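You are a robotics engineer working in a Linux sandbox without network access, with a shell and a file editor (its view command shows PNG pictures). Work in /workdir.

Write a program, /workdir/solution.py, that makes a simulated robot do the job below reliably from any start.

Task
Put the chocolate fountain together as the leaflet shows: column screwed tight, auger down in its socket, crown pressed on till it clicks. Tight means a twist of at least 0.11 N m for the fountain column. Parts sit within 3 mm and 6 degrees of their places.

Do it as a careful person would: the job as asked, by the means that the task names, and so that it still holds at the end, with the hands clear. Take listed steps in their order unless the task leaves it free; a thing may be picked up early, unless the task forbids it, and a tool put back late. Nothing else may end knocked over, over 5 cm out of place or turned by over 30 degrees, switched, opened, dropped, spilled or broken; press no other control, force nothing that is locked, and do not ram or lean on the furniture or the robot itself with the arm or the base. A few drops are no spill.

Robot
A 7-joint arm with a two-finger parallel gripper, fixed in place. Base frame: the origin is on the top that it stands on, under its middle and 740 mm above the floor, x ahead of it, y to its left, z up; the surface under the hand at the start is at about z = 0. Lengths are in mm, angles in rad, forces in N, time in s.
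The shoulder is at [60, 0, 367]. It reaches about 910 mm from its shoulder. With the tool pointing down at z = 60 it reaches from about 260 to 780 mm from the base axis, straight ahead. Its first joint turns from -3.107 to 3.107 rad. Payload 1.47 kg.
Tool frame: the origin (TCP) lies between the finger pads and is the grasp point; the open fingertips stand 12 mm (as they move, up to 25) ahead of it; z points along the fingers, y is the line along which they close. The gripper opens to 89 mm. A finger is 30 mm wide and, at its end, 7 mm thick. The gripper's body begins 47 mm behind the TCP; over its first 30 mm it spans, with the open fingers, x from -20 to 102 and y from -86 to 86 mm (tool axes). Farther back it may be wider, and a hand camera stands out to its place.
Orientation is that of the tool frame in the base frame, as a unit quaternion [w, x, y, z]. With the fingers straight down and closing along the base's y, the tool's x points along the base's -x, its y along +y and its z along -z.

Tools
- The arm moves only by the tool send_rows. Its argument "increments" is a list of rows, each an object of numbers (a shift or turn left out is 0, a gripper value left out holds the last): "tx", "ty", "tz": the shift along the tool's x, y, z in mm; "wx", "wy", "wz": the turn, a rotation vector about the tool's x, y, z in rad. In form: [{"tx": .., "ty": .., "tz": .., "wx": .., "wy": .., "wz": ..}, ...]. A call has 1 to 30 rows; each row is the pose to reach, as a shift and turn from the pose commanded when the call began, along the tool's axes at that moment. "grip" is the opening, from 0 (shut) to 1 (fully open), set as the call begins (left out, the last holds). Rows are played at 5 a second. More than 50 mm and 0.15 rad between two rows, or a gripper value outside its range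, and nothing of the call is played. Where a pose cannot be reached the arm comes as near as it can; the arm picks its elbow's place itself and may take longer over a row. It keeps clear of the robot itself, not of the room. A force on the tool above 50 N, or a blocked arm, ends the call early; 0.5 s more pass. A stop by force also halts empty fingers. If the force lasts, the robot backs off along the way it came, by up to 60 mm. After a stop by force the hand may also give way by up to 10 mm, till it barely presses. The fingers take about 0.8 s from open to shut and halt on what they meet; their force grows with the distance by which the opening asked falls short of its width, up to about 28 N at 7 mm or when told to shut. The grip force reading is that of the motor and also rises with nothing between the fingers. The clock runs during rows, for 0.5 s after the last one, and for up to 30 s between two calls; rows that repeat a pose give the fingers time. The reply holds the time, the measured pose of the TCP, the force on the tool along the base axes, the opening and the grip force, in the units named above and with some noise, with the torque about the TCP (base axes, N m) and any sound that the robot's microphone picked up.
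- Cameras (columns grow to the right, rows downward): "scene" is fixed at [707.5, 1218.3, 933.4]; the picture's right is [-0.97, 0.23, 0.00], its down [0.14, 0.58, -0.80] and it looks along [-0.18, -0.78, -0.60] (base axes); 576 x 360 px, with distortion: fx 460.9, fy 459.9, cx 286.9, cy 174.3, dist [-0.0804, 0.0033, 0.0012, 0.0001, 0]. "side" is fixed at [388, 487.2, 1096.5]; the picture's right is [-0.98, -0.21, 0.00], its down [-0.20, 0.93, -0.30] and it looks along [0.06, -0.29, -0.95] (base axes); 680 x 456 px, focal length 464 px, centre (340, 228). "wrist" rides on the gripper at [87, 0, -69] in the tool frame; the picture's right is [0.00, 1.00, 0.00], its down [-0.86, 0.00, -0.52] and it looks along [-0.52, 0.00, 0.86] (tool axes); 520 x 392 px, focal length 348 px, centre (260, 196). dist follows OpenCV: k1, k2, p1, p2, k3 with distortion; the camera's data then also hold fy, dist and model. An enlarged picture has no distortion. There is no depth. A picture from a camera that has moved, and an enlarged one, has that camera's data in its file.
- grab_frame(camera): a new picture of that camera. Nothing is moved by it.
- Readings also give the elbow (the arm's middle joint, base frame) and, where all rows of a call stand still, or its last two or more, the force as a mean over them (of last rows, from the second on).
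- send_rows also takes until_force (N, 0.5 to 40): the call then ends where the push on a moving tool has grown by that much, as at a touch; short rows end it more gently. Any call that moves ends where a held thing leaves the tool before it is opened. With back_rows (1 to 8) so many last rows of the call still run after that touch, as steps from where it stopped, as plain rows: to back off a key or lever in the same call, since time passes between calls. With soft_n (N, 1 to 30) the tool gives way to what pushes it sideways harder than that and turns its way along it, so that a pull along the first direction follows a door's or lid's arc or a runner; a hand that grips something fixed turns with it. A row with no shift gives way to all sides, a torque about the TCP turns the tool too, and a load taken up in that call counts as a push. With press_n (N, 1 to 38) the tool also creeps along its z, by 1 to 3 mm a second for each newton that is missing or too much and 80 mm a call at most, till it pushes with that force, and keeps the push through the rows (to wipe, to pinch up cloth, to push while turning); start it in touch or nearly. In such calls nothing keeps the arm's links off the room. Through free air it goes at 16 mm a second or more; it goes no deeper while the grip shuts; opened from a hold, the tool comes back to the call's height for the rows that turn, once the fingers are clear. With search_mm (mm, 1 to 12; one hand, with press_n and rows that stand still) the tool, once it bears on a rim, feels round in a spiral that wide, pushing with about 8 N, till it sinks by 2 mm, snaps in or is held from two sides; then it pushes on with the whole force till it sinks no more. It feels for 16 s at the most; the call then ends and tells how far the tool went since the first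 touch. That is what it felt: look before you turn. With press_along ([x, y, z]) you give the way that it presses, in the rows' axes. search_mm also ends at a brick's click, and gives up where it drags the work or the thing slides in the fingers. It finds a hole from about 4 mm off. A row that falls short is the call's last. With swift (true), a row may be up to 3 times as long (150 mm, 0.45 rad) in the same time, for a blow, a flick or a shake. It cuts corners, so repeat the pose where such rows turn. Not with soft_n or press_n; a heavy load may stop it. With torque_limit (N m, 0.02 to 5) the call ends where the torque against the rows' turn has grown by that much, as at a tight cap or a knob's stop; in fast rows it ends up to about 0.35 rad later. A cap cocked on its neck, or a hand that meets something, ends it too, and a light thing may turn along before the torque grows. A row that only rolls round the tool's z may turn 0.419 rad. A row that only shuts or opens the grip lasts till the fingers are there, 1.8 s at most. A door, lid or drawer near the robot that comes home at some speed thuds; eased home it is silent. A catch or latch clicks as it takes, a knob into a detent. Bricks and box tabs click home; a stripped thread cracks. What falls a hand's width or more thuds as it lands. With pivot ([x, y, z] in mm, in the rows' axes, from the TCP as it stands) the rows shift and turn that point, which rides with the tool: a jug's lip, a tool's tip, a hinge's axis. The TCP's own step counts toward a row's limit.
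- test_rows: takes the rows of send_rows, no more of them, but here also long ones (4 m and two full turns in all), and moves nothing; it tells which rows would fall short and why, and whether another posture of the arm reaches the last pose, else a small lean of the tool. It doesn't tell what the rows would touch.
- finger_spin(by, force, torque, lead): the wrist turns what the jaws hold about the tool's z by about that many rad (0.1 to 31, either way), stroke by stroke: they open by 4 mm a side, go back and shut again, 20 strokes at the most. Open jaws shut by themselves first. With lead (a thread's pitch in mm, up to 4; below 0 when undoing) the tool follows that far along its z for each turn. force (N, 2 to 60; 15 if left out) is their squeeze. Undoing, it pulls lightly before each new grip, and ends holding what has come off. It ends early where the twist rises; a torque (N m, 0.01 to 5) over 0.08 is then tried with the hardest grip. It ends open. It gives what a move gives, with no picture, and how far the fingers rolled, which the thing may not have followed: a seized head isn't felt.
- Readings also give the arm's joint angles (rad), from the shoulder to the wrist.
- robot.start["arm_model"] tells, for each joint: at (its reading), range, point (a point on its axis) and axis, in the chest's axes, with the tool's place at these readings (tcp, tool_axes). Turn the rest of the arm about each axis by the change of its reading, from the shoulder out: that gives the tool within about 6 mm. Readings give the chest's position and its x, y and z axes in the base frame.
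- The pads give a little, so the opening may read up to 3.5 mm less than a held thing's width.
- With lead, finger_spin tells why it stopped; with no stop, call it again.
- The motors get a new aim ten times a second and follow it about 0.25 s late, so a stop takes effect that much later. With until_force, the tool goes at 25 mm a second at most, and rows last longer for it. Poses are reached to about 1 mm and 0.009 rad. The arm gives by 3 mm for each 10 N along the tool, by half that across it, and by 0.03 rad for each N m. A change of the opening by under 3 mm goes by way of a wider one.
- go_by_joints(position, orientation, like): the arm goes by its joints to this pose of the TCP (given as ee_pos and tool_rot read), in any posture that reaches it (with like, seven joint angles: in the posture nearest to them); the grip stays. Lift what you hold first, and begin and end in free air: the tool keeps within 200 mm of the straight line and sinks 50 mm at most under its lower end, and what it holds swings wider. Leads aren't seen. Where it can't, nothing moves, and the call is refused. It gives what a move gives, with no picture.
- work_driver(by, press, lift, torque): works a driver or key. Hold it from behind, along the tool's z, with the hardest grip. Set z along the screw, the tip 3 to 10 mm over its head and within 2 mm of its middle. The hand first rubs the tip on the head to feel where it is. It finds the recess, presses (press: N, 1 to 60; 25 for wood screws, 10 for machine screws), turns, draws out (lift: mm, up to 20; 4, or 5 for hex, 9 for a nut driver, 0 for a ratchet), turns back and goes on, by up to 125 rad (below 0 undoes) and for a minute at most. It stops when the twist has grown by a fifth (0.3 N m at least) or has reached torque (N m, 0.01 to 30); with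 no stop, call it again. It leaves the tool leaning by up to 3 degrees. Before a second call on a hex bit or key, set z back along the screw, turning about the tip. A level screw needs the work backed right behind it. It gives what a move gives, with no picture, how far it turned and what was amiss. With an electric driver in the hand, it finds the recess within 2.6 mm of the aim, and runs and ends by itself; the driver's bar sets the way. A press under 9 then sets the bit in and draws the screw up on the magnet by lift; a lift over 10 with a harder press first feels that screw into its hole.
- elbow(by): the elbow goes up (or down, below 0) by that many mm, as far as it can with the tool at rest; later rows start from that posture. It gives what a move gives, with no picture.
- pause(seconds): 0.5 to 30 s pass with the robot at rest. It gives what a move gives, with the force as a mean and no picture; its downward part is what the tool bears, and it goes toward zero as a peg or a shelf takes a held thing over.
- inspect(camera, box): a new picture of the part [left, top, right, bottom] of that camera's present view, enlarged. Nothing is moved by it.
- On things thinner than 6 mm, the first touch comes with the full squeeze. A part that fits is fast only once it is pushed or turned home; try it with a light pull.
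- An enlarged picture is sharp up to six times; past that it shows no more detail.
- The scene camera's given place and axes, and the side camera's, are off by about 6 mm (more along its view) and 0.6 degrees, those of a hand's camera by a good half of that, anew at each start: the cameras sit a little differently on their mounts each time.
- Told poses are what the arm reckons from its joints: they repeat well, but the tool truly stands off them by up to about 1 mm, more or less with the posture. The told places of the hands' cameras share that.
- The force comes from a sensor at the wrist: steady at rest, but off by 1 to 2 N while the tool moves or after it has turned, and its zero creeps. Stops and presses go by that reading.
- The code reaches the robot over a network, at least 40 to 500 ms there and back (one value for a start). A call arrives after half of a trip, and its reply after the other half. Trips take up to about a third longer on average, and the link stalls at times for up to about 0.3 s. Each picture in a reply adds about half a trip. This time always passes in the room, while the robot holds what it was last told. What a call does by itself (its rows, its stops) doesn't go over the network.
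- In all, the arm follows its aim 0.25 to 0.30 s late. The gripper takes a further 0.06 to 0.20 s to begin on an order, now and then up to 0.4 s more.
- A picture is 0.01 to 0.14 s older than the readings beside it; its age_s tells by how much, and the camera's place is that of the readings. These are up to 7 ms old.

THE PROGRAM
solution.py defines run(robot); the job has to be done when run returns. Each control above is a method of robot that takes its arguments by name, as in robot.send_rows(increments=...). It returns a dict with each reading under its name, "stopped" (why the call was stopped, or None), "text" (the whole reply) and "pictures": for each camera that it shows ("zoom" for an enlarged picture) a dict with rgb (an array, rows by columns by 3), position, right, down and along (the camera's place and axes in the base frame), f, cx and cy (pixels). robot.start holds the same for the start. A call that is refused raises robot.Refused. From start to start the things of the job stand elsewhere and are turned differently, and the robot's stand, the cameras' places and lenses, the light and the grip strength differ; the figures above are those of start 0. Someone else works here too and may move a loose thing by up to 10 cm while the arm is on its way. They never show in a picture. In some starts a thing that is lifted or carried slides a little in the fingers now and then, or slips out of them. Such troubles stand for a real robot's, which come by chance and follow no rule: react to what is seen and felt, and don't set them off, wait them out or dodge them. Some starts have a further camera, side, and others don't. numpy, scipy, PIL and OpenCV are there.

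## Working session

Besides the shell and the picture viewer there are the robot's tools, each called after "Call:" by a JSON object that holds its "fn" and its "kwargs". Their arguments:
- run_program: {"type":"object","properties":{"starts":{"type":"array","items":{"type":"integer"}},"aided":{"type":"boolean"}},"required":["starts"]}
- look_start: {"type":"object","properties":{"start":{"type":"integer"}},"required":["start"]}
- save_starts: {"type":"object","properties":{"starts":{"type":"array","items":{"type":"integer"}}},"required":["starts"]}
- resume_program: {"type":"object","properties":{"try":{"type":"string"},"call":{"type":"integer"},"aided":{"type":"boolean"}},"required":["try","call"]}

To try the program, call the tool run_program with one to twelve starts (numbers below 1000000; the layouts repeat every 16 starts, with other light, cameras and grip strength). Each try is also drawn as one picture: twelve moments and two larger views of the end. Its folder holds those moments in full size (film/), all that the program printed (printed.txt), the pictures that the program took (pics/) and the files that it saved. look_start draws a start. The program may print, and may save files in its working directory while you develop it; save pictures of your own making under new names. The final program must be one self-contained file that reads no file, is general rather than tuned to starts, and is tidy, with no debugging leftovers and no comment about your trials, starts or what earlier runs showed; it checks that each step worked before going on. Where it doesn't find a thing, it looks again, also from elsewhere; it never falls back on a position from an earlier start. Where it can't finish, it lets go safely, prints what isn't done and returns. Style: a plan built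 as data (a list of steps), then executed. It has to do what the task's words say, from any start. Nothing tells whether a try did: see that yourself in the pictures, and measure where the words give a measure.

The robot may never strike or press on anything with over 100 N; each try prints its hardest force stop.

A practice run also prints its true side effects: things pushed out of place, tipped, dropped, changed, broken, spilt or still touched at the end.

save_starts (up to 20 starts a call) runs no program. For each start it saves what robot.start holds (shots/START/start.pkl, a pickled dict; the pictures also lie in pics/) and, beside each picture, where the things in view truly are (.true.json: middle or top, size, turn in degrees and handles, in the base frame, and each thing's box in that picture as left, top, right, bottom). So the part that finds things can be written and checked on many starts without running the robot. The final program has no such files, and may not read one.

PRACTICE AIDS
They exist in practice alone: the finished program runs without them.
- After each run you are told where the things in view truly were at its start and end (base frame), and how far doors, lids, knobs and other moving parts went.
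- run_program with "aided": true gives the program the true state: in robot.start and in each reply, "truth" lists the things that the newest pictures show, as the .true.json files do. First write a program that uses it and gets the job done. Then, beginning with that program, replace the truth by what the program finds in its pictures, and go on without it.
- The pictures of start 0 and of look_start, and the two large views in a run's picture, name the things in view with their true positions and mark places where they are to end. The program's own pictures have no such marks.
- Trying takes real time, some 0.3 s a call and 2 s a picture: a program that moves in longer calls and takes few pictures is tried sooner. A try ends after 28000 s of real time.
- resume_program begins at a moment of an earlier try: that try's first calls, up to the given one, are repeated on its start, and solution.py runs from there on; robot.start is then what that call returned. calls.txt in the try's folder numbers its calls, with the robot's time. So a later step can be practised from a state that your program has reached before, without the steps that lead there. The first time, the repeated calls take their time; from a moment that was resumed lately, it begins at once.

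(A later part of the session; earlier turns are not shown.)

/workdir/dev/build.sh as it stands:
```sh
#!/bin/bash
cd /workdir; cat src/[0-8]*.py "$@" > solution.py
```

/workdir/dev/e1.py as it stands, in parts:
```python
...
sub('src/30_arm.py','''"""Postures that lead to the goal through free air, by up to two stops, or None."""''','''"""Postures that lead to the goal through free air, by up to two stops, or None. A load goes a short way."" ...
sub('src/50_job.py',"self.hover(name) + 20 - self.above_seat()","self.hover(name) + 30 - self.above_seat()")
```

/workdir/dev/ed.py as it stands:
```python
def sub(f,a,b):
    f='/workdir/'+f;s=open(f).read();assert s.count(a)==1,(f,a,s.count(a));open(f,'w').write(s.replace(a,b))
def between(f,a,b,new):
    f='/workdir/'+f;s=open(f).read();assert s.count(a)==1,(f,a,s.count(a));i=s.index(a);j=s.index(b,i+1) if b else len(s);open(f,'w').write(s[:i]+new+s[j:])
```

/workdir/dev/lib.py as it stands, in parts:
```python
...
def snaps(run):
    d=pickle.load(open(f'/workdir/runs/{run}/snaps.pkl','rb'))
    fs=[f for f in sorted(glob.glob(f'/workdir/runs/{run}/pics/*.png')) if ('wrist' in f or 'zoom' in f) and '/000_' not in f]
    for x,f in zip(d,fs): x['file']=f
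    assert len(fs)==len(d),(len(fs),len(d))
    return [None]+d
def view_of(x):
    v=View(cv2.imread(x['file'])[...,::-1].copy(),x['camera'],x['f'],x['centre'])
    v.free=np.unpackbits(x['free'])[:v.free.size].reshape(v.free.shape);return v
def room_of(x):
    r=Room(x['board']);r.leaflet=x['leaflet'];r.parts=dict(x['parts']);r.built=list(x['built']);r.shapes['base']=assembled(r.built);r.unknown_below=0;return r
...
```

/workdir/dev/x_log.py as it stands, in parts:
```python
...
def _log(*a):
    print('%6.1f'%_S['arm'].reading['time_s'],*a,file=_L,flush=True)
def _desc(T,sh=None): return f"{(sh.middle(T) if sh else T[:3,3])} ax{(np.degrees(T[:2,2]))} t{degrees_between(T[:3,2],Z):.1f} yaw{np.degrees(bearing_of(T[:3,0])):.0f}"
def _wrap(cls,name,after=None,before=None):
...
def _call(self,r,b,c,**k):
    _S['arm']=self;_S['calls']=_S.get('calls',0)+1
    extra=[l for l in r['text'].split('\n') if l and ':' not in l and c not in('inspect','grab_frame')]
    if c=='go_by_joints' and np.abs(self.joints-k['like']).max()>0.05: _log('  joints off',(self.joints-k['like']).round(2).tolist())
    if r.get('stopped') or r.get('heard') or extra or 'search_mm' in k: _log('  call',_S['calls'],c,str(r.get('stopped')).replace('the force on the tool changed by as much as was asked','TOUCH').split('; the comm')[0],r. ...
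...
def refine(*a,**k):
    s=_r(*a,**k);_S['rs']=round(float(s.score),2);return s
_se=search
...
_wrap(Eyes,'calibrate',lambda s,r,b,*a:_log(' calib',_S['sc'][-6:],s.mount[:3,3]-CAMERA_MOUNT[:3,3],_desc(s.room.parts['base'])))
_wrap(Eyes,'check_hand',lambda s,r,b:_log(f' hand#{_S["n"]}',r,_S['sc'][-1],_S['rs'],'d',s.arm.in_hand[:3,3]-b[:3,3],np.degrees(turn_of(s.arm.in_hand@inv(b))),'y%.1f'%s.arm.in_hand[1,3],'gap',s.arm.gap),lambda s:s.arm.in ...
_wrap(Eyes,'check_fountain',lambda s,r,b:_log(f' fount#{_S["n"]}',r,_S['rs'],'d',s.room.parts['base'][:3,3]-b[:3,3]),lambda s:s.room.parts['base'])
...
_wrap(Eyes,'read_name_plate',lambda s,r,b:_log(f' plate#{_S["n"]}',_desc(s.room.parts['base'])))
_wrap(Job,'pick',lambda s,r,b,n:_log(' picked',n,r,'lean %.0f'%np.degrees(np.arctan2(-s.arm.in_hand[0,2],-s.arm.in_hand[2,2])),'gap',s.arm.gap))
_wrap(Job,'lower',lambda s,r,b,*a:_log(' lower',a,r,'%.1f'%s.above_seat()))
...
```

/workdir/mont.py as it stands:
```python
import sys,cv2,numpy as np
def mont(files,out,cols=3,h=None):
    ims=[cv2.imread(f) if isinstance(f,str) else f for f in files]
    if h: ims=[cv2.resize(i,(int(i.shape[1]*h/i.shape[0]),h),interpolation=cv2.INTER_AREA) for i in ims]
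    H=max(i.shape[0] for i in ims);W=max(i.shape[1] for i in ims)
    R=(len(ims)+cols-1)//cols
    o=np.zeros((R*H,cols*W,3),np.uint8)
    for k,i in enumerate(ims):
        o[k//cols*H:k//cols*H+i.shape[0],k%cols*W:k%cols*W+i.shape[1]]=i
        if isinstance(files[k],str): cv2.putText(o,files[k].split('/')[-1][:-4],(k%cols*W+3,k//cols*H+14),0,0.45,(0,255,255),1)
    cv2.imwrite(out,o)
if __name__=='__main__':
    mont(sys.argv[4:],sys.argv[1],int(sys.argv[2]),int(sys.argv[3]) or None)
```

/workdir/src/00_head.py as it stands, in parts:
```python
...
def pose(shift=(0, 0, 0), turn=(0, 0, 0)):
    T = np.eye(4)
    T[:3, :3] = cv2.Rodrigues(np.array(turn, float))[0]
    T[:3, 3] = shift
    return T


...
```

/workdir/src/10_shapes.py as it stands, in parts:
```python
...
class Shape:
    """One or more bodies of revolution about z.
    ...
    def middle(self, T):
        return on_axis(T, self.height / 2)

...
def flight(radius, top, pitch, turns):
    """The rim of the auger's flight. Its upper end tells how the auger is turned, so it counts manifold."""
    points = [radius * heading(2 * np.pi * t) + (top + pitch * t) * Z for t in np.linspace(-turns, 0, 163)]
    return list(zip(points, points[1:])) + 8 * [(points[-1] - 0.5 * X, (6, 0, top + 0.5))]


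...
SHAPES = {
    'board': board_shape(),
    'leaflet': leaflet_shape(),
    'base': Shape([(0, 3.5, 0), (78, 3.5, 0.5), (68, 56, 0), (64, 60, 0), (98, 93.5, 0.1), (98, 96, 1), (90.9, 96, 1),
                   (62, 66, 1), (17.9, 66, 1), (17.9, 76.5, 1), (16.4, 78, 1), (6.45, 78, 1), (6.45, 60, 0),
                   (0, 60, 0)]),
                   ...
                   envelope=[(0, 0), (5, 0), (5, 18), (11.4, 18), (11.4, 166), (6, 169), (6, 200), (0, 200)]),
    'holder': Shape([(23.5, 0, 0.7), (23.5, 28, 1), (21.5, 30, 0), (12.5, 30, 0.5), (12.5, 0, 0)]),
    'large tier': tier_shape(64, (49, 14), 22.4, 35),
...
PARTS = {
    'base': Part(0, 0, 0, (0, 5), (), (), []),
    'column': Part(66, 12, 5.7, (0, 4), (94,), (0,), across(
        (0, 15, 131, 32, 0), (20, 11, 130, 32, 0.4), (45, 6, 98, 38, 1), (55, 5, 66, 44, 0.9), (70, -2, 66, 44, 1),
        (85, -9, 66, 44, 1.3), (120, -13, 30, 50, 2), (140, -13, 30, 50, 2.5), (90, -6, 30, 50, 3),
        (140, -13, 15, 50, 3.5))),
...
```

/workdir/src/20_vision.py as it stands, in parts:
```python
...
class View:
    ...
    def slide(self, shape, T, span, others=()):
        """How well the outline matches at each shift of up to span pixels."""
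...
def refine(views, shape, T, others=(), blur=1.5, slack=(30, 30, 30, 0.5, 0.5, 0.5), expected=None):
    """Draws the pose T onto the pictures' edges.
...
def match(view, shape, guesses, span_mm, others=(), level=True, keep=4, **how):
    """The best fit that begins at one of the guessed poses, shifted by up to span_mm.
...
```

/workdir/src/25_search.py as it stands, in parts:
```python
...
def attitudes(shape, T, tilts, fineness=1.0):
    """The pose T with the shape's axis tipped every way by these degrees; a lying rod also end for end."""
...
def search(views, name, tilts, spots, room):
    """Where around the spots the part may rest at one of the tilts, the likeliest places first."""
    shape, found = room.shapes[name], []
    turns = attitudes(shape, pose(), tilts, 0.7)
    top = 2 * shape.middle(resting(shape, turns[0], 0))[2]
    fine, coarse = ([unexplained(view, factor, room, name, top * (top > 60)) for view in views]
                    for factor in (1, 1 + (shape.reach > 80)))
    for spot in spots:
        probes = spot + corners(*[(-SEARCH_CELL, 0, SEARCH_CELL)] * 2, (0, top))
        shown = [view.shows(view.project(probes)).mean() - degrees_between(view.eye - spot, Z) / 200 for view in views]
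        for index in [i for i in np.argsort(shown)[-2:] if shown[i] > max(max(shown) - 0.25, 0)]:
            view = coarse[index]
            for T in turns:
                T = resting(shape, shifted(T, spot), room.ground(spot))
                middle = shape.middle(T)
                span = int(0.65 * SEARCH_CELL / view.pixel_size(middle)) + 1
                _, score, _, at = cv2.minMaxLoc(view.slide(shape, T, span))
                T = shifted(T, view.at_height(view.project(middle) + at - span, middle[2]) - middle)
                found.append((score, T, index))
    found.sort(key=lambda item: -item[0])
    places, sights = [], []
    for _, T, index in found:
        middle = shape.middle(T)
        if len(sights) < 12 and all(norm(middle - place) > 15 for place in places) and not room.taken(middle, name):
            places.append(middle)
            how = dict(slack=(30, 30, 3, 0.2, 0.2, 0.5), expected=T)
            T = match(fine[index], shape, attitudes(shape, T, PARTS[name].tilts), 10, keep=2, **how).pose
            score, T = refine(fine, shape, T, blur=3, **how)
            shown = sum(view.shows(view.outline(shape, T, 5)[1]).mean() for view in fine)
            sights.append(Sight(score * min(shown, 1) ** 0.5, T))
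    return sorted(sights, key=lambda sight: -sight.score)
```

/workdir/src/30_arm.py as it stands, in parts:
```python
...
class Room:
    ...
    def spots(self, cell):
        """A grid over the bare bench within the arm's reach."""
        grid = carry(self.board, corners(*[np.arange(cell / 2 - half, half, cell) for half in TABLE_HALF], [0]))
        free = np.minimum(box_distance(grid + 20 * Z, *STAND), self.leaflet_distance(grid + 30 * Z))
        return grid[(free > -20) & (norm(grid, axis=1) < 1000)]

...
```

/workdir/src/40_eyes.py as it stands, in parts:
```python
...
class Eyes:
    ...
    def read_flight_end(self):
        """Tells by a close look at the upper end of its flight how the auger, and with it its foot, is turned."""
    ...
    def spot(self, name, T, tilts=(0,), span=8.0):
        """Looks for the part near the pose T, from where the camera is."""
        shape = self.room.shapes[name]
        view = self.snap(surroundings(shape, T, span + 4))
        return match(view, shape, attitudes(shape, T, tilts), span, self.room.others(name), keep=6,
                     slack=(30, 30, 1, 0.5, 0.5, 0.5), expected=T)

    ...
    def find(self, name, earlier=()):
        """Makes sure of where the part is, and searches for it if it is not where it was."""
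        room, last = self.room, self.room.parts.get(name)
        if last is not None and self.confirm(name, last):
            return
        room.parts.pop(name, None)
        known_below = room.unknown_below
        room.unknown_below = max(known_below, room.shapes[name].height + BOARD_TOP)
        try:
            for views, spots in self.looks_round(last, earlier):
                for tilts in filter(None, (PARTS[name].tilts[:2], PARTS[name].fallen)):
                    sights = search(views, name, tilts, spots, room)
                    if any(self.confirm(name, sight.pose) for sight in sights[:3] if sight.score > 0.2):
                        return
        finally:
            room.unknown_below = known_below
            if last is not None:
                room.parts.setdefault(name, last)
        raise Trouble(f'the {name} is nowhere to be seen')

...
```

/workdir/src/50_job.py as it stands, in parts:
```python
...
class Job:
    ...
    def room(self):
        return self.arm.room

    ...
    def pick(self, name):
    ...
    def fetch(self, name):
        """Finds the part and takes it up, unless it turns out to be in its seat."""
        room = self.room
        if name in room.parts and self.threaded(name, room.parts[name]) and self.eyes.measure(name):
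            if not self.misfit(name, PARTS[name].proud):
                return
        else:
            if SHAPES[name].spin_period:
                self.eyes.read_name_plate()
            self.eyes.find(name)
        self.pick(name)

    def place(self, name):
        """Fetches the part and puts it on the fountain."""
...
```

View /workdir/v/a.png

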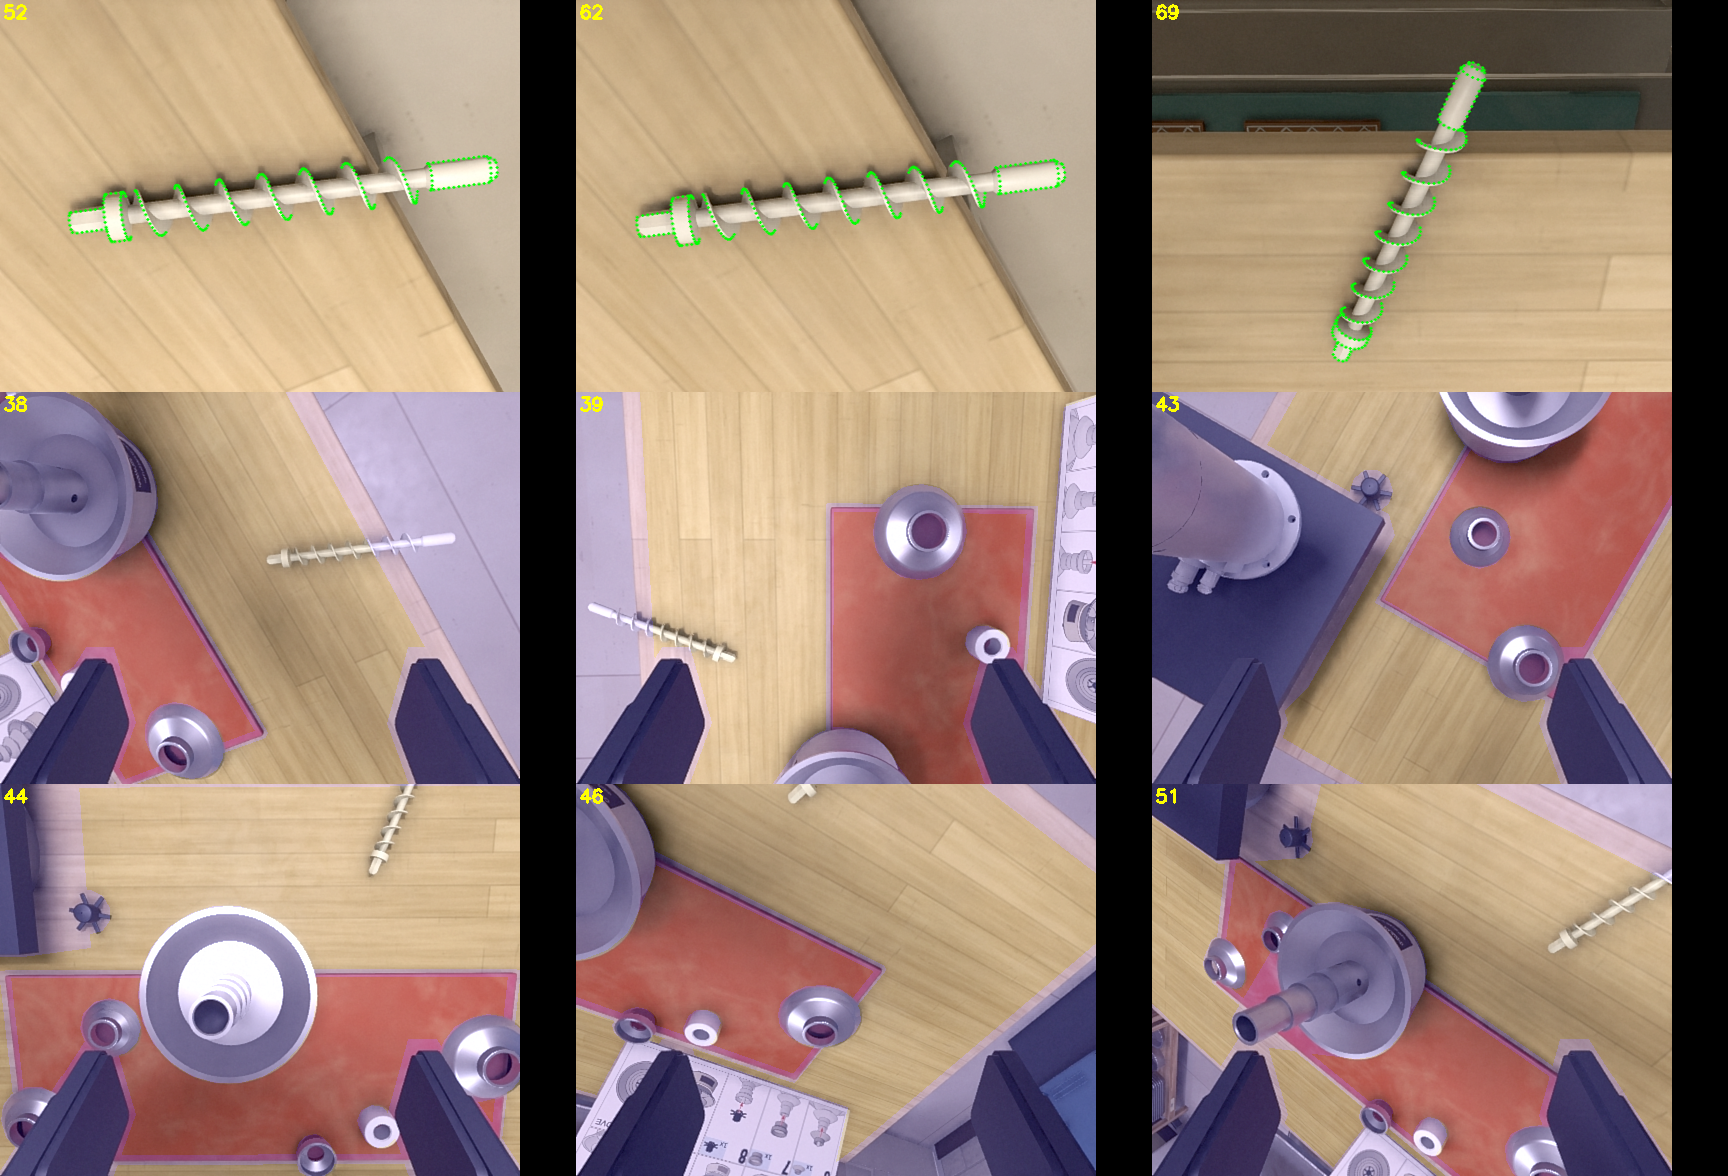

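```bash
cd /workdir/dev && cat > e.py <<'EOF'
from ed import *
sub('src/10_shapes.py',"""    'holder': Shape(""","""    'auger core': Shape([(0, 0, 0), (5, 0, 1), (5, 18, 0), (11.4, 18, 1), (11.4, 26, 1), (5.5, 26, 0), (5.5, 200, 1),
                         (0, 200, 0)]),
    'holder': Shape(""")
sub('src/25_search.py',"""    turns = attitudes(shape, pose(), tilts, 0.7)
""","""    rough = SHAPES['auger core'] if name == 'auger' and min(tilts) else shape
    turns = attitudes(rough, pose(), tilts, 0.7 if rough is shape else 1.5)
""")
sub('src/25_search.py',"view.slide(shape, T, span))","view.slide(rough, T, span))")
EOF
python3 e.py; cat > t15.py <<'EOF'
from lib import *
S=snaps('028_start124');sh=SHAPES['auger'];ims=[]
for ns in ([38],range(39,45),range(46,52)):
    r=room_of(S[ns[0]]);spots=r.spots(80);t=time.time()
    if len(ns)==1: spots=spots[norm(spots[:,:2]-(540,-30),axis=1)<220]
    ss=search([view_of(S[n]) for n in ns],'auger',(90,),spots,r)
    print([(round(s.score,2),sh.middle(s.pose).round(),s.pose[:2,2]) for s in ss[:3]],time.time()-t)
EOF
python3 t15.py
```

```text
[(np.float64(0.2), array([581.,  59.,  11.]), array([0.36, 0.93])), (np.float64(0.1), array([641., -39.,  11.]), array([1.  , 0.02])), (np.float64(0.09), array([709., -87.,  11.]), array([-1.  ,  0.05]))] 3.755753517150879
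[(np.float64(0.1), array([ 807., -475.,    9.]), array([-0.99,  0.05])), (np.float64(0.1), array([ 692., -473.,   19.]), array([-0.97,  0.07])), (np.float64(0.1), array([ 770., -475.,   13.]), array([-0.96,  0.09]))] 18.852575540542603
[(np.float64(0.14), array([ 636., -465.,   24.]), array([1.  , 0.02])), (np.float64(0.13), array([ 662., -471.,    8.]), array([-0.98,  0.12])), (np.float64(0.12), array([ 641., -473.,   11.]), array([1.  , 0.01]))] 20.984479427337646
```

```bash
cd /workdir/dev && cat > e.py <<'EOF'
from ed import *
between('src/10_shapes.py',"    'auger core'","    'holder': Shape(","""    'lying auger': Shape([(0, 0, 0), (4.5, 0, 0.1), (4.5, 200, 0.1), (0, 200, 0)], fins=flight(11.4, 166.5, 20, 6.75)[:-8]),
""")
sub('src/25_search.py',"""SHAPES['auger core']""","""SHAPES['lying auger']""")
sub('src/25_search.py',"""norm(middle - place) > 15 for""","""norm(middle - place) > max(15, shape.reach / 2.5) for""")
EOF
python3 e.py; python3 t15.py; sed -i 's/for factor in (1, 1 + (shape.reach > 80))/for factor in (1, 1 + (shape.reach > 80 and rough is shape))/' ../src/25_search.py; python3 t15.py
```

```text
[(np.float64(0.09), array([584.,  50.,  12.]), array([-0.39, -0.92])), (np.float64(0.08), array([639.,  40.,  12.]), array([1.  , 0.05])), (np.float64(0.08), array([562., -11.,  12.]), array([0.25, 0.58]))] 3.623845338821411
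[(np.float64(0.16), array([566.,  20.,  11.]), array([0.36, 0.93])), (np.float64(0.08), array([581., -86.,   9.]), array([0.99, 0.01])), (np.float64(0.07), array([ -15., -150.,   12.]), array([-1.  ,  0.05]))] 17.948853492736816
[(np.float64(0.12), array([ 792., -474.,    7.]), array([0.98, 0.15])), (np.float64(0.12), array([574.,  38.,  12.]), array([0.2 , 0.11])), (np.float64(0.11), array([804., -53.,  11.]), array([-1., -0.]))] 19.23961043357849
[(np.float64(0.08), array([549., -76.,  11.]), array([ 0.99, -0.08])), (np.float64(0.08), array([564.,  -8.,  12.]), array([ 0.03, -0.01])), (np.float64(0.07), array([573.,  28.,  11.]), array([-0.22, -0.38]))] 4.073420524597168
[(np.float64(0.11), array([566.,  60.,  10.]), array([-0.34, -0.94])), (np.float64(0.09), array([ 132., -458.,   14.]), array([ 1.  , -0.04])), (np.float64(0.07), array([  12., -632.,   13.]), array([0.99, 0.08]))] 24.762619972229004
[(np.float64(0.11), array([574.,  37.,  11.]), array([0.19, 0.12])), (np.float64(0.08), array([802.,   4.,  11.]), array([-1.,  0.])), (np.float64(0.07), array([861.,  -4.,  11.]), array([-0.99, -0.03]))] 28.692466259002686
```

```bash
cd /workdir/dev && cat > e.py <<'EOF'
from ed import *
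sub('src/25_search.py',"""norm(middle - place) > max(15, shape.reach / 2.5) for""","""norm(middle - place) > apart for""")
sub('src/25_search.py',"""    places, sights = [], []
""","""    places, sights, apart = [], [], max(15, shape.reach / 2.5)
""")
sub('src/25_search.py',"""            how = dict(slack=(30, 30, 3, 0.2, 0.2, 0.5), expected=T)
            T = match(fine[index], shape, attitudes(shape, T, PARTS[name].tilts), 10, keep=2, **how).pose
            score, T = refine(fine, shape, T, blur=3, **how)
""","""            slack = (30, 30, 2, 0.2, 0.2, 0.5)
            T = match(fine[index], shape, attitudes(shape, T, PARTS[name].tilts), apart, keep=2, slack=slack).pose
            score, T = refine(fine, shape, T, blur=3, slack=slack)
""")
sub('src/40_eyes.py',"slack=(30, 30, 1, 0.5, 0.5, 0.5), expected=T)","slack=(30, 30, 1, 0.5, 0.5, 0.5))")
EOF
python3 e.py; python3 t15.py; sed -i 's/shape.reach > 80 and rough is shape/shape.reach > 80/' ../src/25_search.py; python3 t15.py; ls
```

```text
[(np.float64(0.22), array([582.,  60.,  10.]), array([0.38, 0.92])), (np.float64(0.15), array([634., -39.,  12.]), array([1.  , 0.03])), (np.float64(0.14), array([634., -39.,  11.]), array([1.  , 0.02]))] 4.960956335067749
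[(np.float64(0.34), array([582.,  60.,  12.]), array([0.37, 0.93])), (np.float64(0.27), array([577.,  46.,  11.]), array([-0.39, -0.92])), (np.float64(0.07), array([  38., -587.,   11.]), array([-0.99,  0.06]))] 27.16919255256653
[(np.float64(0.3), array([582.,  59.,   8.]), array([0.37, 0.93])), (np.float64(0.1), array([ -79., -165.,   13.]), array([-0.99, -0.06])), (np.float64(0.1), array([846., -11.,  11.]), array([-0.99,  0.05]))] 31.831212282180786
[(np.float64(0.21), array([582.,  61.,  11.]), array([0.39, 0.92])), (np.float64(0.13), array([641., -53.,  11.]), array([ 0.99, -0.01])), (np.float64(0.13), array([639., -53.,  11.]), array([ 1., -0.]))] 4.616211891174316
[(np.float64(0.19), array([558.,  -2.,  12.]), array([0.38, 0.92])), (np.float64(0.09), array([412.,  -0.,  11.]), array([ 0.98, -0.06])), (np.float64(0.09), array([790.,   3.,  11.]), array([ 1.  , -0.04]))] 23.001959085464478
[(np.float64(0.3), array([582.,  59.,   8.]), array([0.37, 0.93])), (np.float64(0.11), array([ 686., -444.,   23.]), array([1.  , 0.06])), (np.float64(0.11), array([861., -13.,  11.]), array([1., 0.]))] 25.514674186706543
build.sh
e.py
e1.py
ed.py
fake.py
lib.py
meas.py
meas2.py
mini.py
rbuild.sh
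rect.py
rings.py
sn.py
t1.py
t10.py
t11.py
t12.py
t13.py
t14.py
t15.py
t16.py
t17.py
t18.py
t19.py
t2.py
t3.py
t4.py
t5.py
t6.py
t7.py
t8.py
t9.py
t9b.py
x_a.py
x_b.py
x_c.py
x_common.py
x_log.py
x_survey.py
```

```bash
cd /workdir/dev && cat > e.py <<'EOF'
from ed import *
sub('src/25_search.py',"shape.reach > 80","shape.reach > 80 and rough is shape")
sub('src/40_eyes.py',"if sight.score > 0.2):","if sight.score > 0.17):")
sub('src/50_job.py',"""            self.eyes.find(name)
        self.pick(name)""","""            self.eyes.find(name)
            if name == 'auger':
                self.eyes.read_flight_end()
        self.pick(name)""")
sub('dev/x_log.py',"_wrap(Job,'pick'","""_wrap(Eyes,'read_flight_end',lambda s,r,b:_log(f' flight#{_S["n"]}',_S['sc'][-1],_desc(s.room.parts['auger'])))
_wrap(Job,'pick'""")
sub('dev/x_log.py',"""    if c=='go_by_joints' and np.abs(self.joints-k['like']).max()>0.05""","""    if c=='go_by_joints' and np.abs(self.joints-k['like']).max()>0.35""")
sub('dev/x_log.py',"""_S['rs']=round(float(s.score),2);return s""","""_S['rs']=round(float(s.score),2);_S['mx']=max(_S.get('mx',0),_S['rs']);return s""")
sub('dev/x_log.py',"""r,_S['sc'][-1],_S['rs'],'d',s.arm.in_hand""","""r,_S['mx'],'d',s.arm.in_hand""")
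sub('dev/x_log.py',"lambda s:s.arm.in_hand)","lambda s:(_S.update(mx=0),s.arm.in_hand)[1])")
EOF
python3 e.py; ./build.sh dev/x_log.py; cd ..; python3 -c "import solution"; rm -f log.txt
```

```text
(no output)
```

Call:
{"fn": "run_program", "kwargs": {"starts": [129,132,137,142,143,130,138,133]}}

```text
start 129: the program ran to its end; ended at 503 s after 285 calls; force stops 0; side effects: none; picture: runs/029_start129/film.png
truly, at the start (base frame, mm): fountain base middle [415.0, -191.0, 58.0], turned -88.0 degrees; fountain auger middle [590.0, -324.0, 110.0], turned -179.0 degrees; large fountain tier middle [677.0, -219.0, 28.0], turned 92.0 degrees; medium fountain tier middle [129.0, -280.0, 26.0], turned 167.0 degrees; small fountain tier middle [239.0, -126.0, 24.0], turned 79.0 degrees; auger guide middle [262.0, -313.0, 26.0], turned -145.0 degrees; fountain column middle [412.0, -376.0, 93.0], turned 32.0 degrees; fountain crown middle [703.0, -340.0, 25.0], turned 89.0 degrees; red work board middle [423.0, -253.0, 20.0], turned -179.0 degrees
truly, at the end (base frame, mm): fountain base middle [415.0, -191.0, 58.0], turned -88.0 degrees; fountain auger middle [510.0, 46.0, 11.0], turned 28.0 degrees; large fountain tier middle [677.0, -219.0, 28.0], turned 92.0 degrees; medium fountain tier middle [129.0, -280.0, 26.0], turned 167.0 degrees; small fountain tier middle [239.0, -126.0, 24.0], turned 79.0 degrees; auger guide middle [262.0, -313.0, 26.0], turned -145.0 degrees; fountain column middle [415.0, -191.0, 159.0], turned 38.0 degrees; fountain crown middle [703.0, -340.0, 25.0], turned 89.0 degrees; red work board middle [423.0, -253.0, 20.0], turned -179.0 degrees
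Trying to lower the auger into its socket: the auger slipped out of the fingers.
Trying to lower the auger into its socket: the fingers met something on their way to the auger.
Trying to lower the auger into its socket: there is no free way for the arm.
Trying to lower the auger into its socket: there is no free way for the arm.
Trying to lower the auger into its socket: there is no free way for the arm.
Trying to lower the auger into its socket: there is no free way for the arm.
Trying to lower the auger into its socket: there is no free way for the arm.
Trying to lower the auger into its socket: there is no free way for the arm.
Trying to lower the auger into its socket: there is no free way for the arm.
Trying to lower the auger into its socket: there is no free way for the arm.
Not done: lower the auger into its socket; put on the large tier; put on the medium tier; put on the small tier; set the crown on the column; press the crown till it clicks; put on the auger guide

start 132: the program ran to its end; ended at 1278 s after 635 calls; force stops 0; side effects: none; picture: runs/029_start132/film.png
truly, at the start (base frame, mm): fountain base middle [400.0, -230.0, 58.0], turned 180.0 degrees; fountain auger middle [565.0, -330.0, 110.0], turned 180.0 degrees; large fountain tier middle [704.0, -184.0, 28.0], turned -146.0 degrees; medium fountain tier middle [202.0, -339.0, 26.0], turned 95.0 degrees; small fountain tier middle [59.0, -349.0, 24.0], turned 112.0 degrees; auger guide middle [169.0, -239.0, 26.0], turned -96.0 degrees; fountain column middle [454.0, -374.0, 93.0], turned 159.0 degrees; fountain crown middle [239.0, -145.0, 25.0], turned -118.0 degrees; red work board middle [400.0, -255.0, 20.0], turned 180.0 degrees
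truly, at the end (base frame, mm): fountain base middle [402.0, -229.0, 58.0], turned -180.0 degrees; fountain auger middle [402.0, -229.0, 170.0], turned 53.0 degrees; large fountain tier middle [402.0, -229.0, 137.0], turned 94.0 degrees; medium fountain tier middle [402.0, -228.0, 171.0], turned 109.0 degrees; small fountain tier middle [403.0, -229.0, 204.0], turned 142.0 degrees; auger guide middle [402.0, -228.0, 269.0], turned -58.0 degrees; fountain column middle [402.0, -229.0, 160.0], turned -75.0 degrees; fountain crown middle [402.0, -229.0, 245.0], turned -74.0 degrees; red work board middle [401.0, -254.0, 20.0], turned 180.0 degrees
Trying to lower the auger into its socket: the auger stays 26 mm above its seat.
Trying to lower the auger into its socket: the auger stays 33 mm above its seat.
Trying to lower the auger into its socket: the auger stays 43 mm above its seat.
The fountain is put together.

start 137: the program ran to its end; ended at 807 s after 506 calls; force stops 0; side effects: none; picture: runs/029_start137/film.png
truly, at the start (base frame, mm): fountain base middle [450.0, -180.0, 58.0], turned 180.0 degrees; fountain auger middle [615.0, -280.0, 110.0], turned 180.0 degrees; large fountain tier middle [732.0, -270.0, 28.0], turned 160.0 degrees; medium fountain tier middle [68.0, -262.0, 22.0], turned 25.0 degrees; small fountain tier middle [281.0, -66.0, 24.0], turned -126.0 degrees; auger guide middle [279.0, -237.0, 26.0], turned -60.0 degrees; fountain column middle [289.0, -326.0, 93.0], turned 98.0 degrees; fountain crown middle [599.0, -26.0, 15.0], turned 34.0 degrees; red work board middle [450.0, -205.0, 20.0], turned 180.0 degrees
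truly, at the end (base frame, mm): fountain base middle [450.0, -180.0, 58.0], turned 180.0 degrees; fountain auger middle [450.0, -180.0, 170.0], turned 121.0 degrees; large fountain tier middle [450.0, -179.0, 136.0], turned 59.0 degrees; medium fountain tier middle [450.0, -180.0, 170.0], turned 45.0 degrees; small fountain tier middle [450.0, -180.0, 203.0], turned -171.0 degrees; auger guide middle [449.0, -180.0, 268.0], turned 0.0 degrees; fountain column middle [450.0, -180.0, 159.0], turned 146.0 degrees; fountain crown middle [450.0, -180.0, 244.0], turned 18.0 degrees
Trying to put on the medium tier: the medium tier slipped out of the fingers.
The fountain is put together.

start 142: the program ran to its end; ended at 299 s after 165 calls; force stops 0; side effects: fountain auger is still touched; picture: runs/029_start142/film.png
truly, at the start (base frame, mm): fountain base middle [500.0, -230.0, 58.0], turned 180.0 degrees; fountain auger middle [665.0, -330.0, 110.0], turned 180.0 degrees; large fountain tier middle [801.0, -233.0, 28.0], turned 79.0 degrees; medium fountain tier middle [194.0, -310.0, 26.0], turned 166.0 degrees; small fountain tier middle [330.0, -185.0, 24.0], turned 180.0 degrees; auger guide middle [215.0, -180.0, 26.0], turned 180.0 degrees; fountain column middle [342.0, -274.0, 93.0], turned 123.0 degrees; fountain crown middle [649.0, -98.0, 20.0], turned 173.0 degrees; red work board middle [500.0, -255.0, 20.0], turned 180.0 degrees
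truly, at the end (base frame, mm): fountain base middle [500.0, -230.0, 58.0], turned 180.0 degrees; fountain auger middle [665.0, -330.0, 185.0], turned 180.0 degrees; large fountain tier middle [801.0, -233.0, 28.0], turned 79.0 degrees; medium fountain tier middle [194.0, -310.0, 26.0], turned 166.0 degrees; small fountain tier middle [330.0, -185.0, 24.0], turned 180.0 degrees; auger guide middle [215.0, -180.0, 26.0], turned 180.0 degrees; fountain column middle [500.0, -230.0, 159.0], turned 122.0 degrees; fountain crown middle [649.0, -98.0, 20.0], turned 173.0 degrees; chocolate fountain leaflet middle [790.0, -512.0, 133.0], turned 180.0 degrees; red work board middle [500.0, -255.0, 20.0], turned 180.0 degrees
Trying to lower the auger into its socket: there is no place to put the auger down.
Trying to lower the auger into its socket: there is no place to put the auger down.
Trying to lower the auger into its socket: there is no place to put the auger down.
Trying to lower the auger into its socket: there is no place to put the auger down.
Trying to lower the auger into its socket: there is no place to put the auger down.
Trying to lower the auger into its socket: there is no place to put the auger down.
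Trying to lower the auger into its socket: there is no place to put the auger down.
Trying to lower the auger into its socket: there is no place to put the auger down.
Trying to lower the auger into its socket: there is no place to put the auger down.
Trying to lower the auger into its socket: there is no place to put the auger down.
Trying to take the hand away: there is no place to put the auger down.
Trying to take the hand away: there is no place to put the auger down.
Trying to take the hand away: there is no place to put the auger down.
Trying to take the hand away: there is no place to put the auger down.
Trying to take the hand away: there is no place to put the auger down.
Trying to take the hand away: there is no place to put the auger down.
Trying to take the hand away: there is no place to put the auger down.
Trying to take the hand away: there is no place to put the auger down.
Trying to take the hand away: there is no place to put the auger down.
Trying to take the hand away: there is no place to put the auger down.
Not done: lower the auger into its socket; put on the large tier; put on the medium tier; put on the small tier; set the crown on the column; press the crown till it clicks; put on the auger guide

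start 143: the program ran to its end; ended at 930 s after 561 calls; force stops 0; side effects: none; picture: runs/029_start143/film.png
truly, at the start (base frame, mm): fountain base middle [500.0, -280.0, 58.0], turned 180.0 degrees; fountain auger middle [665.0, -380.0, 110.0], turned 180.0 degrees; large fountain tier middle [788.0, -361.0, 28.0], turned -101.0 degrees; medium fountain tier middle [197.0, -436.0, 26.0], turned 51.0 degrees; small fountain tier middle [307.0, -243.0, 24.0], turned -7.0 degrees; auger guide middle [441.0, -493.0, 16.0], turned 110.0 degrees; fountain column middle [330.0, -340.0, 93.0], turned -13.0 degrees; fountain crown middle [508.0, -131.0, 15.0], turned 45.0 degrees; red work board middle [500.0, -305.0, 20.0], turned 180.0 degrees
truly, at the end (base frame, mm): fountain base middle [500.0, -280.0, 58.0], turned 180.0 degrees; fountain auger middle [500.0, -280.0, 170.0], turned 166.0 degrees; large fountain tier middle [500.0, -280.0, 136.0], turned 166.0 degrees; medium fountain tier middle [500.0, -280.0, 170.0], turned 81.0 degrees; small fountain tier middle [500.0, -281.0, 203.0], turned 38.0 degrees; auger guide middle [500.0, -280.0, 268.0], turned 118.0 degrees; fountain column middle [500.0, -280.0, 159.0], turned -11.0 degrees; fountain crown middle [500.0, -280.0, 244.0], turned 135.0 degrees
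Trying to set the crown on the column: the crown slipped out of the fingers.
Trying to set the crown on the column: the crown has to be put down and gripped anew.
The fountain is put together.

start 130: the program ran to its end; ended at 472 s after 246 calls; force stops 0; side effects: none; picture: runs/029_start130/film.png
truly, at the start (base frame, mm): fountain base middle [516.0, -120.0, 58.0], turned -45.0 degrees; fountain auger middle [470.0, 67.0, 110.0], turned -45.0 degrees; large fountain tier middle [317.0, 136.0, 28.0], turned -148.0 degrees; medium fountain tier middle [842.0, -269.0, 25.0], turned 139.0 degrees; small fountain tier middle [670.0, -225.0, 24.0], turned 15.0 degrees; auger guide middle [834.0, -122.0, 16.0], turned 85.0 degrees; fountain column middle [468.0, -443.0, 23.0], turned -46.0 degrees; fountain crown middle [226.0, -3.0, 23.0], turned 110.0 degrees
truly, at the end (base frame, mm): fountain base middle [516.0, -120.0, 58.0], turned -45.0 degrees; fountain auger middle [260.0, -87.0, 16.0], turned -174.0 degrees; large fountain tier middle [317.0, 136.0, 28.0], turned -148.0 degrees; medium fountain tier middle [842.0, -269.0, 25.0], turned 139.0 degrees; small fountain tier middle [670.0, -225.0, 24.0], turned 15.0 degrees; auger guide middle [834.0, -122.0, 16.0], turned 85.0 degrees; fountain column middle [516.0, -120.0, 159.0], turned -179.0 degrees; fountain crown middle [226.0, -3.0, 23.0], turned 111.0 degrees
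Trying to lower the auger into its socket: the auger slipped out of the fingers.
Trying to lower the auger into its socket: there is no free way for the arm.
Trying to lower the auger into its socket: there is no free way for the arm.
Trying to lower the auger into its socket: there is no free way for the arm.
Trying to lower the auger into its socket: there is no free way for the arm.
Trying to lower the auger into its socket: there is no free way for the arm.
Trying to lower the auger into its socket: there is no free way for the arm.
Trying to lower the auger into its socket: there is no free way for the arm.
Trying to lower the auger into its socket: there is no free way for the arm.
Trying to lower the auger into its socket: there is no free way for the arm.
Not done: lower the auger into its socket; put on the large tier; put on the medium tier; put on the small tier; set the crown on the column; press the crown till it clicks; put on the auger guide

start 138: the program ran to its end; ended at 801 s after 488 calls; force stops 0; side effects: none; picture: runs/029_start138/film.png
truly, at the start (base frame, mm): fountain base middle [552.0, 156.0, 58.0], turned -135.0 degrees; fountain auger middle [739.0, 202.0, 110.0], turned -135.0 degrees; large fountain tier middle [738.0, 407.0, 28.0], turned 168.0 degrees; medium fountain tier middle [684.0, 8.0, 22.0], turned 89.0 degrees; small fountain tier middle [400.0, 67.0, 24.0], turned -135.0 degrees; auger guide middle [479.0, -97.0, 26.0], turned -148.0 degrees; fountain column middle [322.0, -146.0, 83.0], turned 117.0 degrees; fountain crown middle [416.0, 236.0, 15.0], turned 58.0 degrees; red work board middle [569.0, 138.0, 20.0], turned -135.0 degrees
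truly, at the end (base frame, mm): fountain base middle [552.0, 156.0, 58.0], turned -135.0 degrees; fountain auger middle [552.0, 156.0, 170.0], turned -145.0 degrees; large fountain tier middle [551.0, 156.0, 136.0], turned 49.0 degrees; medium fountain tier middle [552.0, 156.0, 170.0], turned -105.0 degrees; small fountain tier middle [552.0, 156.0, 203.0], turned -89.0 degrees; auger guide middle [553.0, 156.0, 268.0], turned -74.0 degrees; fountain column middle [552.0, 156.0, 159.0], turned 131.0 degrees; fountain crown middle [552.0, 156.0, 244.0], turned 1.0 degrees
The fountain is put together.

start 133: the program ran to its end; ended at 817 s after 480 calls; force stops 0; side effects: none; picture: runs/029_start133/film.png
truly, at the start (base frame, mm): fountain base middle [350.0, 280.0, 58.0], turned 0.0 degrees; fountain auger middle [185.0, 380.0, 110.0], turned 0.0 degrees; large fountain tier middle [78.0, 378.0, 28.0], turned 157.0 degrees; medium fountain tier middle [641.0, 471.0, 22.0], turned -71.0 degrees; small fountain tier middle [672.0, 297.0, 24.0], turned -98.0 degrees; auger guide middle [394.0, 494.0, 16.0], turned -136.0 degrees; fountain column middle [529.0, 438.0, 93.0], turned 105.0 degrees; fountain crown middle [314.0, 128.0, 15.0], turned 2.0 degrees; chocolate fountain leaflet middle [30.0, 578.0, 133.0], turned -1.0 degrees; red work board middle [350.0, 305.0, 20.0], turned 0.0 degrees; cherry cookie middle [271.0, 844.0, 419.0], turned -13.0 degrees; sweet bun middle [291.0, 857.0, 286.0]
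truly, at the end (base frame, mm): fountain base middle [350.0, 280.0, 58.0], turned 0.0 degrees; fountain auger middle [350.0, 280.0, 170.0], turned 59.0 degrees; large fountain tier middle [351.0, 280.0, 136.0], turned 172.0 degrees; medium fountain tier middle [350.0, 279.0, 170.0], turned 30.0 degrees; small fountain tier middle [350.0, 279.0, 203.0], turned -113.0 degrees; auger guide middle [350.0, 280.0, 268.0], turned -121.0 degrees; fountain column middle [350.0, 280.0, 159.0], turned 180.0 degrees; fountain crown middle [350.0, 280.0, 244.0], turned -28.0 degrees
Trying to put on the medium tier: the medium tier is no longer where it was seen.
The fountain is put together.
```

```bash
cd /workdir/runs; for s in 129 130 142; do echo "#### $s"; sed -n '/lower the auger/,/put on the large/p' 029_start$s/log.txt | cut -c1-210 | head -24; done; grep -h flight 029_*/log.txt | cut -c1-100 | uniq -w 0 >/dev/null; for s in 132 137 143 138 133; do grep -m1 flight 029_start$s/log.txt; done
```

```text
#### 129
 271.3 == lower the auger into its socket call 128
 283.7  plate#32 [ 415.7 -191.3   10. ] ax[-0.1  0.1] t0.2 yaw-89
 289.8  spot#33 auger 0.60 [ 590.9 -324.6  110.3] ax[0.1 0.6] t0.6 yaw-176 d [0.5 0.6 0.4]
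 292.7  flight#34 0.54 [ 590.8 -325.6   10.3] ax[0.1 0.6] t0.6 yaw-179
 297.3  spot#35 auger 0.40 [ 593.2 -327.4  110.3] ax[ 2.1 -2.6] t3.3 yaw86 d [ 2.3 -2.8 -0. ]
 306.3  spot#36 auger 0.50 [ 590.7 -324.2  110. ] ax[-0.1  0.2] t0.2 yaw159 d [-2.5  3.2 -0.3]
 313.5  picked auger None lean -20 gap 12.5
 314.5  hand#37 True 0.44 d [-0.1  0.2 -0. ] [-0.3 -0.1 -0.3] y-0.1 gap 12.5
 321.4   call 162 go_by_joints None thud [] [555.3, -27.0, 271.4] F [0.3, 0.3, -0.5] M [-0.06, 0.03, -0.02] gap 0.0 
 322.3   call 163 send_rows stopped in row 2: the held thing left the tool None [] [556.7, -27.1, 274.8] F [0.5, 0.0, 1.3] M [0.02, 0.05, -0.02] gap 0.0 
 330.5  plate#38 [ 415.7 -191.3   10. ] ax[-0.1  0.1] t0.2 yaw-89
 333.7  spot#39 auger 0.13 [546.7 -13.2  99.9] ax[-0.6 -0.7] t0.9 yaw173 d [-13.1  18.   -0.1]
 337.5  search auger (0, 3) 1 [(0.21, array([ 459., -116.,  110.])), (0.2, array([ 626., -175.,  110.]))] 2s
 345.4  spot#41 auger 0.10 [ 454.3 -112.9  109.9] ax[10.7 -4.1] t11.5 yaw66 d [-4.7  3.3 -0.1]
 349.0  spot#42 auger 0.14 [ 632.1 -203.6  110.6] ax[-6.4  6.2] t8.9 yaw11 d [  5.9 -28.2   0.3]
 349.0  search auger (90,) 1 [(0.26, array([511.,  43.,  11.])), (0.17, array([535., -15.,  11.]))] 5s
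 357.9  spot#43 auger 0.54 [511.1  45.6  10.8] ax[-26.2  51. ] t88.4 yaw31 d [ 0.2  2.9 -0.5]
 361.1  flight#44 0.66 [556.7 -43.4   7.9] ax[-26.2  51. ] t88.4 yaw31
 366.3  spot#45 auger 0.52 [516.   36.4   9.5] ax[-26.9  50.6] t89.7 yaw-152 d [ 4.9 -9.1 -1.2]
 372.8   call 193 send_rows stopped in row 14: TOUCH None [] [470.5, 124.9, 30.6] F [0.1, 0.3, 0.1] M [-0.02, 0.02, -0.01] gap 30.4 
 374.9 !! pick the fingers met something on their way to the auger
 382.5  plate#46 [ 415.7 -191.3   10. ] ax[-0.1  0.1] t0.2 yaw-89
 387.9  spot#47 auger 0.43 [509.3  45.8   8.3] ax[-26.9  50.6] t90.6 yaw26 d [-6.7  9.4 -1.2]
 391.6  flight#48 0.66 [556.3 -42.4   9.4] ax[-26.9  50.6] t90.6 yaw25
#### 130
 247.6 == lower the auger into its socket call 117
 253.9  plate#31 [ 516.9 -120.9    9.8] ax[-0.1  0.2] t0.3 yaw-46
 257.9  spot#32 auger 0.58 [472.1  65.6 110.5] ax[ 0.4 -0.7] t0.8 yaw-45 d [-1.4 -1.9  0.6]
 262.8  flight#33 0.66 [471.3  66.8  10.5] ax[ 0.4 -0.7] t0.8 yaw-45
 267.1  spot#34 auger 0.57 [470.7  67.4 110. ] ax[ 0.3 -0.3] t0.4 yaw-39 d [-1.3  1.8 -0.6]
 275.7  spot#35 auger 0.51 [470.3  67.4 109.6] ax[ 0.1 -0.3] t0.3 yaw-44 d [-0.5 -0.  -0.4]
 282.7  picked auger None lean 20 gap 12.4
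 283.8  hand#36 True 0.56 d [ 0.4 -0.5  1.2] [-0.2 -0.  -0.2] y0.5 gap 12.4
 291.9   call 146 send_rows stopped in row 11: the held thing left the tool thud [] [397.7, 9.8, 446.8] F [-0.3, -0.3, 2.0] M [-0.01, -0.07, -0.02] gap 0.0 
 301.2  plate#37 [ 516.9 -120.9    9.8] ax[-0.1  0.2] t0.3 yaw-45
 305.3  spot#38 auger 0.06 [394.   18.2 110.1] ax[-2.1 -3.4] t4.0 yaw-48 d [-2.   5.7  0.1]
 308.9  search auger (0, 3) 1 [(0.26, array([534., -33., 110.])), (0.21, array([466., -49., 110.]))] 3s
 316.6  spot#40 auger 0.12 [522.6 -41.9 110.4] ax[3.1 6.4] t7.1 yaw116 d [-11.7  -8.4   0. ]
 320.2  spot#41 auger 0.10 [473.3 -57.1 110.3] ax[7.4 5.5] t9.3 yaw-164 d [ 7.5 -7.9 -0. ]
 323.0  spot#42 auger 0.10 [455.7 -64.2 110.3] ax[3.9 4.7] t6.1 yaw-174 d [-2.2 -8.3 -0. ]
 323.0  search auger (90,) 1 [(0.21, array([259., -85.,  11.])), (0.2, array([264., -70.,  22.]))] 6s
 333.4  spot#43 auger 0.54 [259.4 -87.7  12.1] ax[  1. -57.] t96.2 yaw-172 d [ 0.4 -2.3  0.7]
 338.0  flight#44 0.51 [257.6  11.7  22.9] ax[  1. -57.] t96.2 yaw-174
 338.0 !! pick there is no free way for the arm
 344.1  plate#45 [ 516.9 -120.9    9.8] ax[-0.1  0.2] t0.3 yaw-46
 347.7  spot#46 auger 0.53 [261.1 -87.8  11.5] ax[  2.2 -57.1] t93.8 yaw-175 d [ 1.7 -0.1 -0.7]
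 354.5  flight#47 0.57 [257.3  11.9  18.1] ax[  2.2 -57.1] t93.8 yaw-175
 354.5 !! pick there is no free way for the arm
 360.6  plate#48 [ 516.9 -120.9    9.8] ax[-0.1  0.2] t0.3 yaw-45
#### 142
 243.5 == lower the auger into its socket call 120
 250.2  plate#31 [ 499.5 -229.7    9.8] ax[-0.  -0.1] t0.1 yaw180
 253.7  spot#32 auger 0.56 [ 666.5 -329.3  109.8] ax[-0.2  0.4] t0.5 yaw-179 d [ 4.   2.2 -0.1]
 256.4  flight#33 0.62 [ 666.8 -330.     9.8] ax[-0.2  0.4] t0.5 yaw-179
 259.1  spot#34 auger 0.55 [ 665.1 -330.4  109.5] ax[-0.1  0. ] t0.1 yaw-179 d [-1.4 -1.1 -0.3]
 267.3  spot#35 auger 0.48 [ 665.  -330.7  109.4] ax[-0.2 -0. ] t0.2 yaw-178 d [-0.1 -0.4 -0.1]
 274.1  picked auger None lean 20 gap 12.3
 275.2  hand#36 True 0.52 d [ 0.1  0.3 -0. ] [-0.1  0.  -0.1] y-0.2 gap 12.3
 277.1 !! set_down there is no place to put the auger down
 278.1  hand#37 True 0.52 d [ 0.1  0.  -0. ] [0.  0.  0.1] y-0.2 gap 12.3
 278.1 !! set_down there is no place to put the auger down
 279.8  hand#38 True 0.5 d [ 0.1  0.1 -0. ] [-0.  0. -0.] y-0.1 gap 12.3
 279.8 !! set_down there is no place to put the auger down
 283.4  hand#39 True 0.51 d [-0.  0.  0.] [-0. -0. -0.] y-0.1 gap 12.3
 283.4 !! set_down there is no place to put the auger down
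 287.1  hand#40 True 0.51 d [0.  0.1 0. ] [ 0.  -0.   0.1] y-0.0 gap 12.3
 287.1 !! set_down there is no place to put the auger down
 288.8  hand#41 True 0.5 d [0. 0. 0.] [ 0.  -0.   0.1] y-0.0 gap 12.3
 288.8 !! set_down there is no place to put the auger down
 292.2  hand#42 True 0.51 d [0. 0. 0.] [ 0.  -0.   0.1] y0.0 gap 12.3
 292.2 !! set_down there is no place to put the auger down
 293.9  hand#43 True 0.51 d [ 0.  0. -0.] [ 0.1 -0.   0.1] y0.0 gap 12.3
 293.9 !! set_down there is no place to put the auger down
 297.6  hand#44 True 0.51 d [ 0.  0. -0.] [ 0.1 -0.   0.2] y0.0 gap 12.3
 283.8  flight#33 0.55 [ 563.8 -331.1   10.1] ax[0.1 0.6] t0.6 yaw180
 276.7  flight#35 0.69 [ 614.4 -281.9    9.9] ax[0.1 0.3] t0.3 yaw-179
 270.1  flight#33 0.48 [ 665.9 -380.6   10.1] ax[-0.3  0.4] t0.5 yaw-151
 263.9  flight#33 0.57 [739.9 203.    9.8] ax[-0.4  0.1] t0.4 yaw-134
 264.4  flight#33 0.62 [184.  381.8  10.1] ax[ 0.6 -0.4] t0.7 yaw0
```

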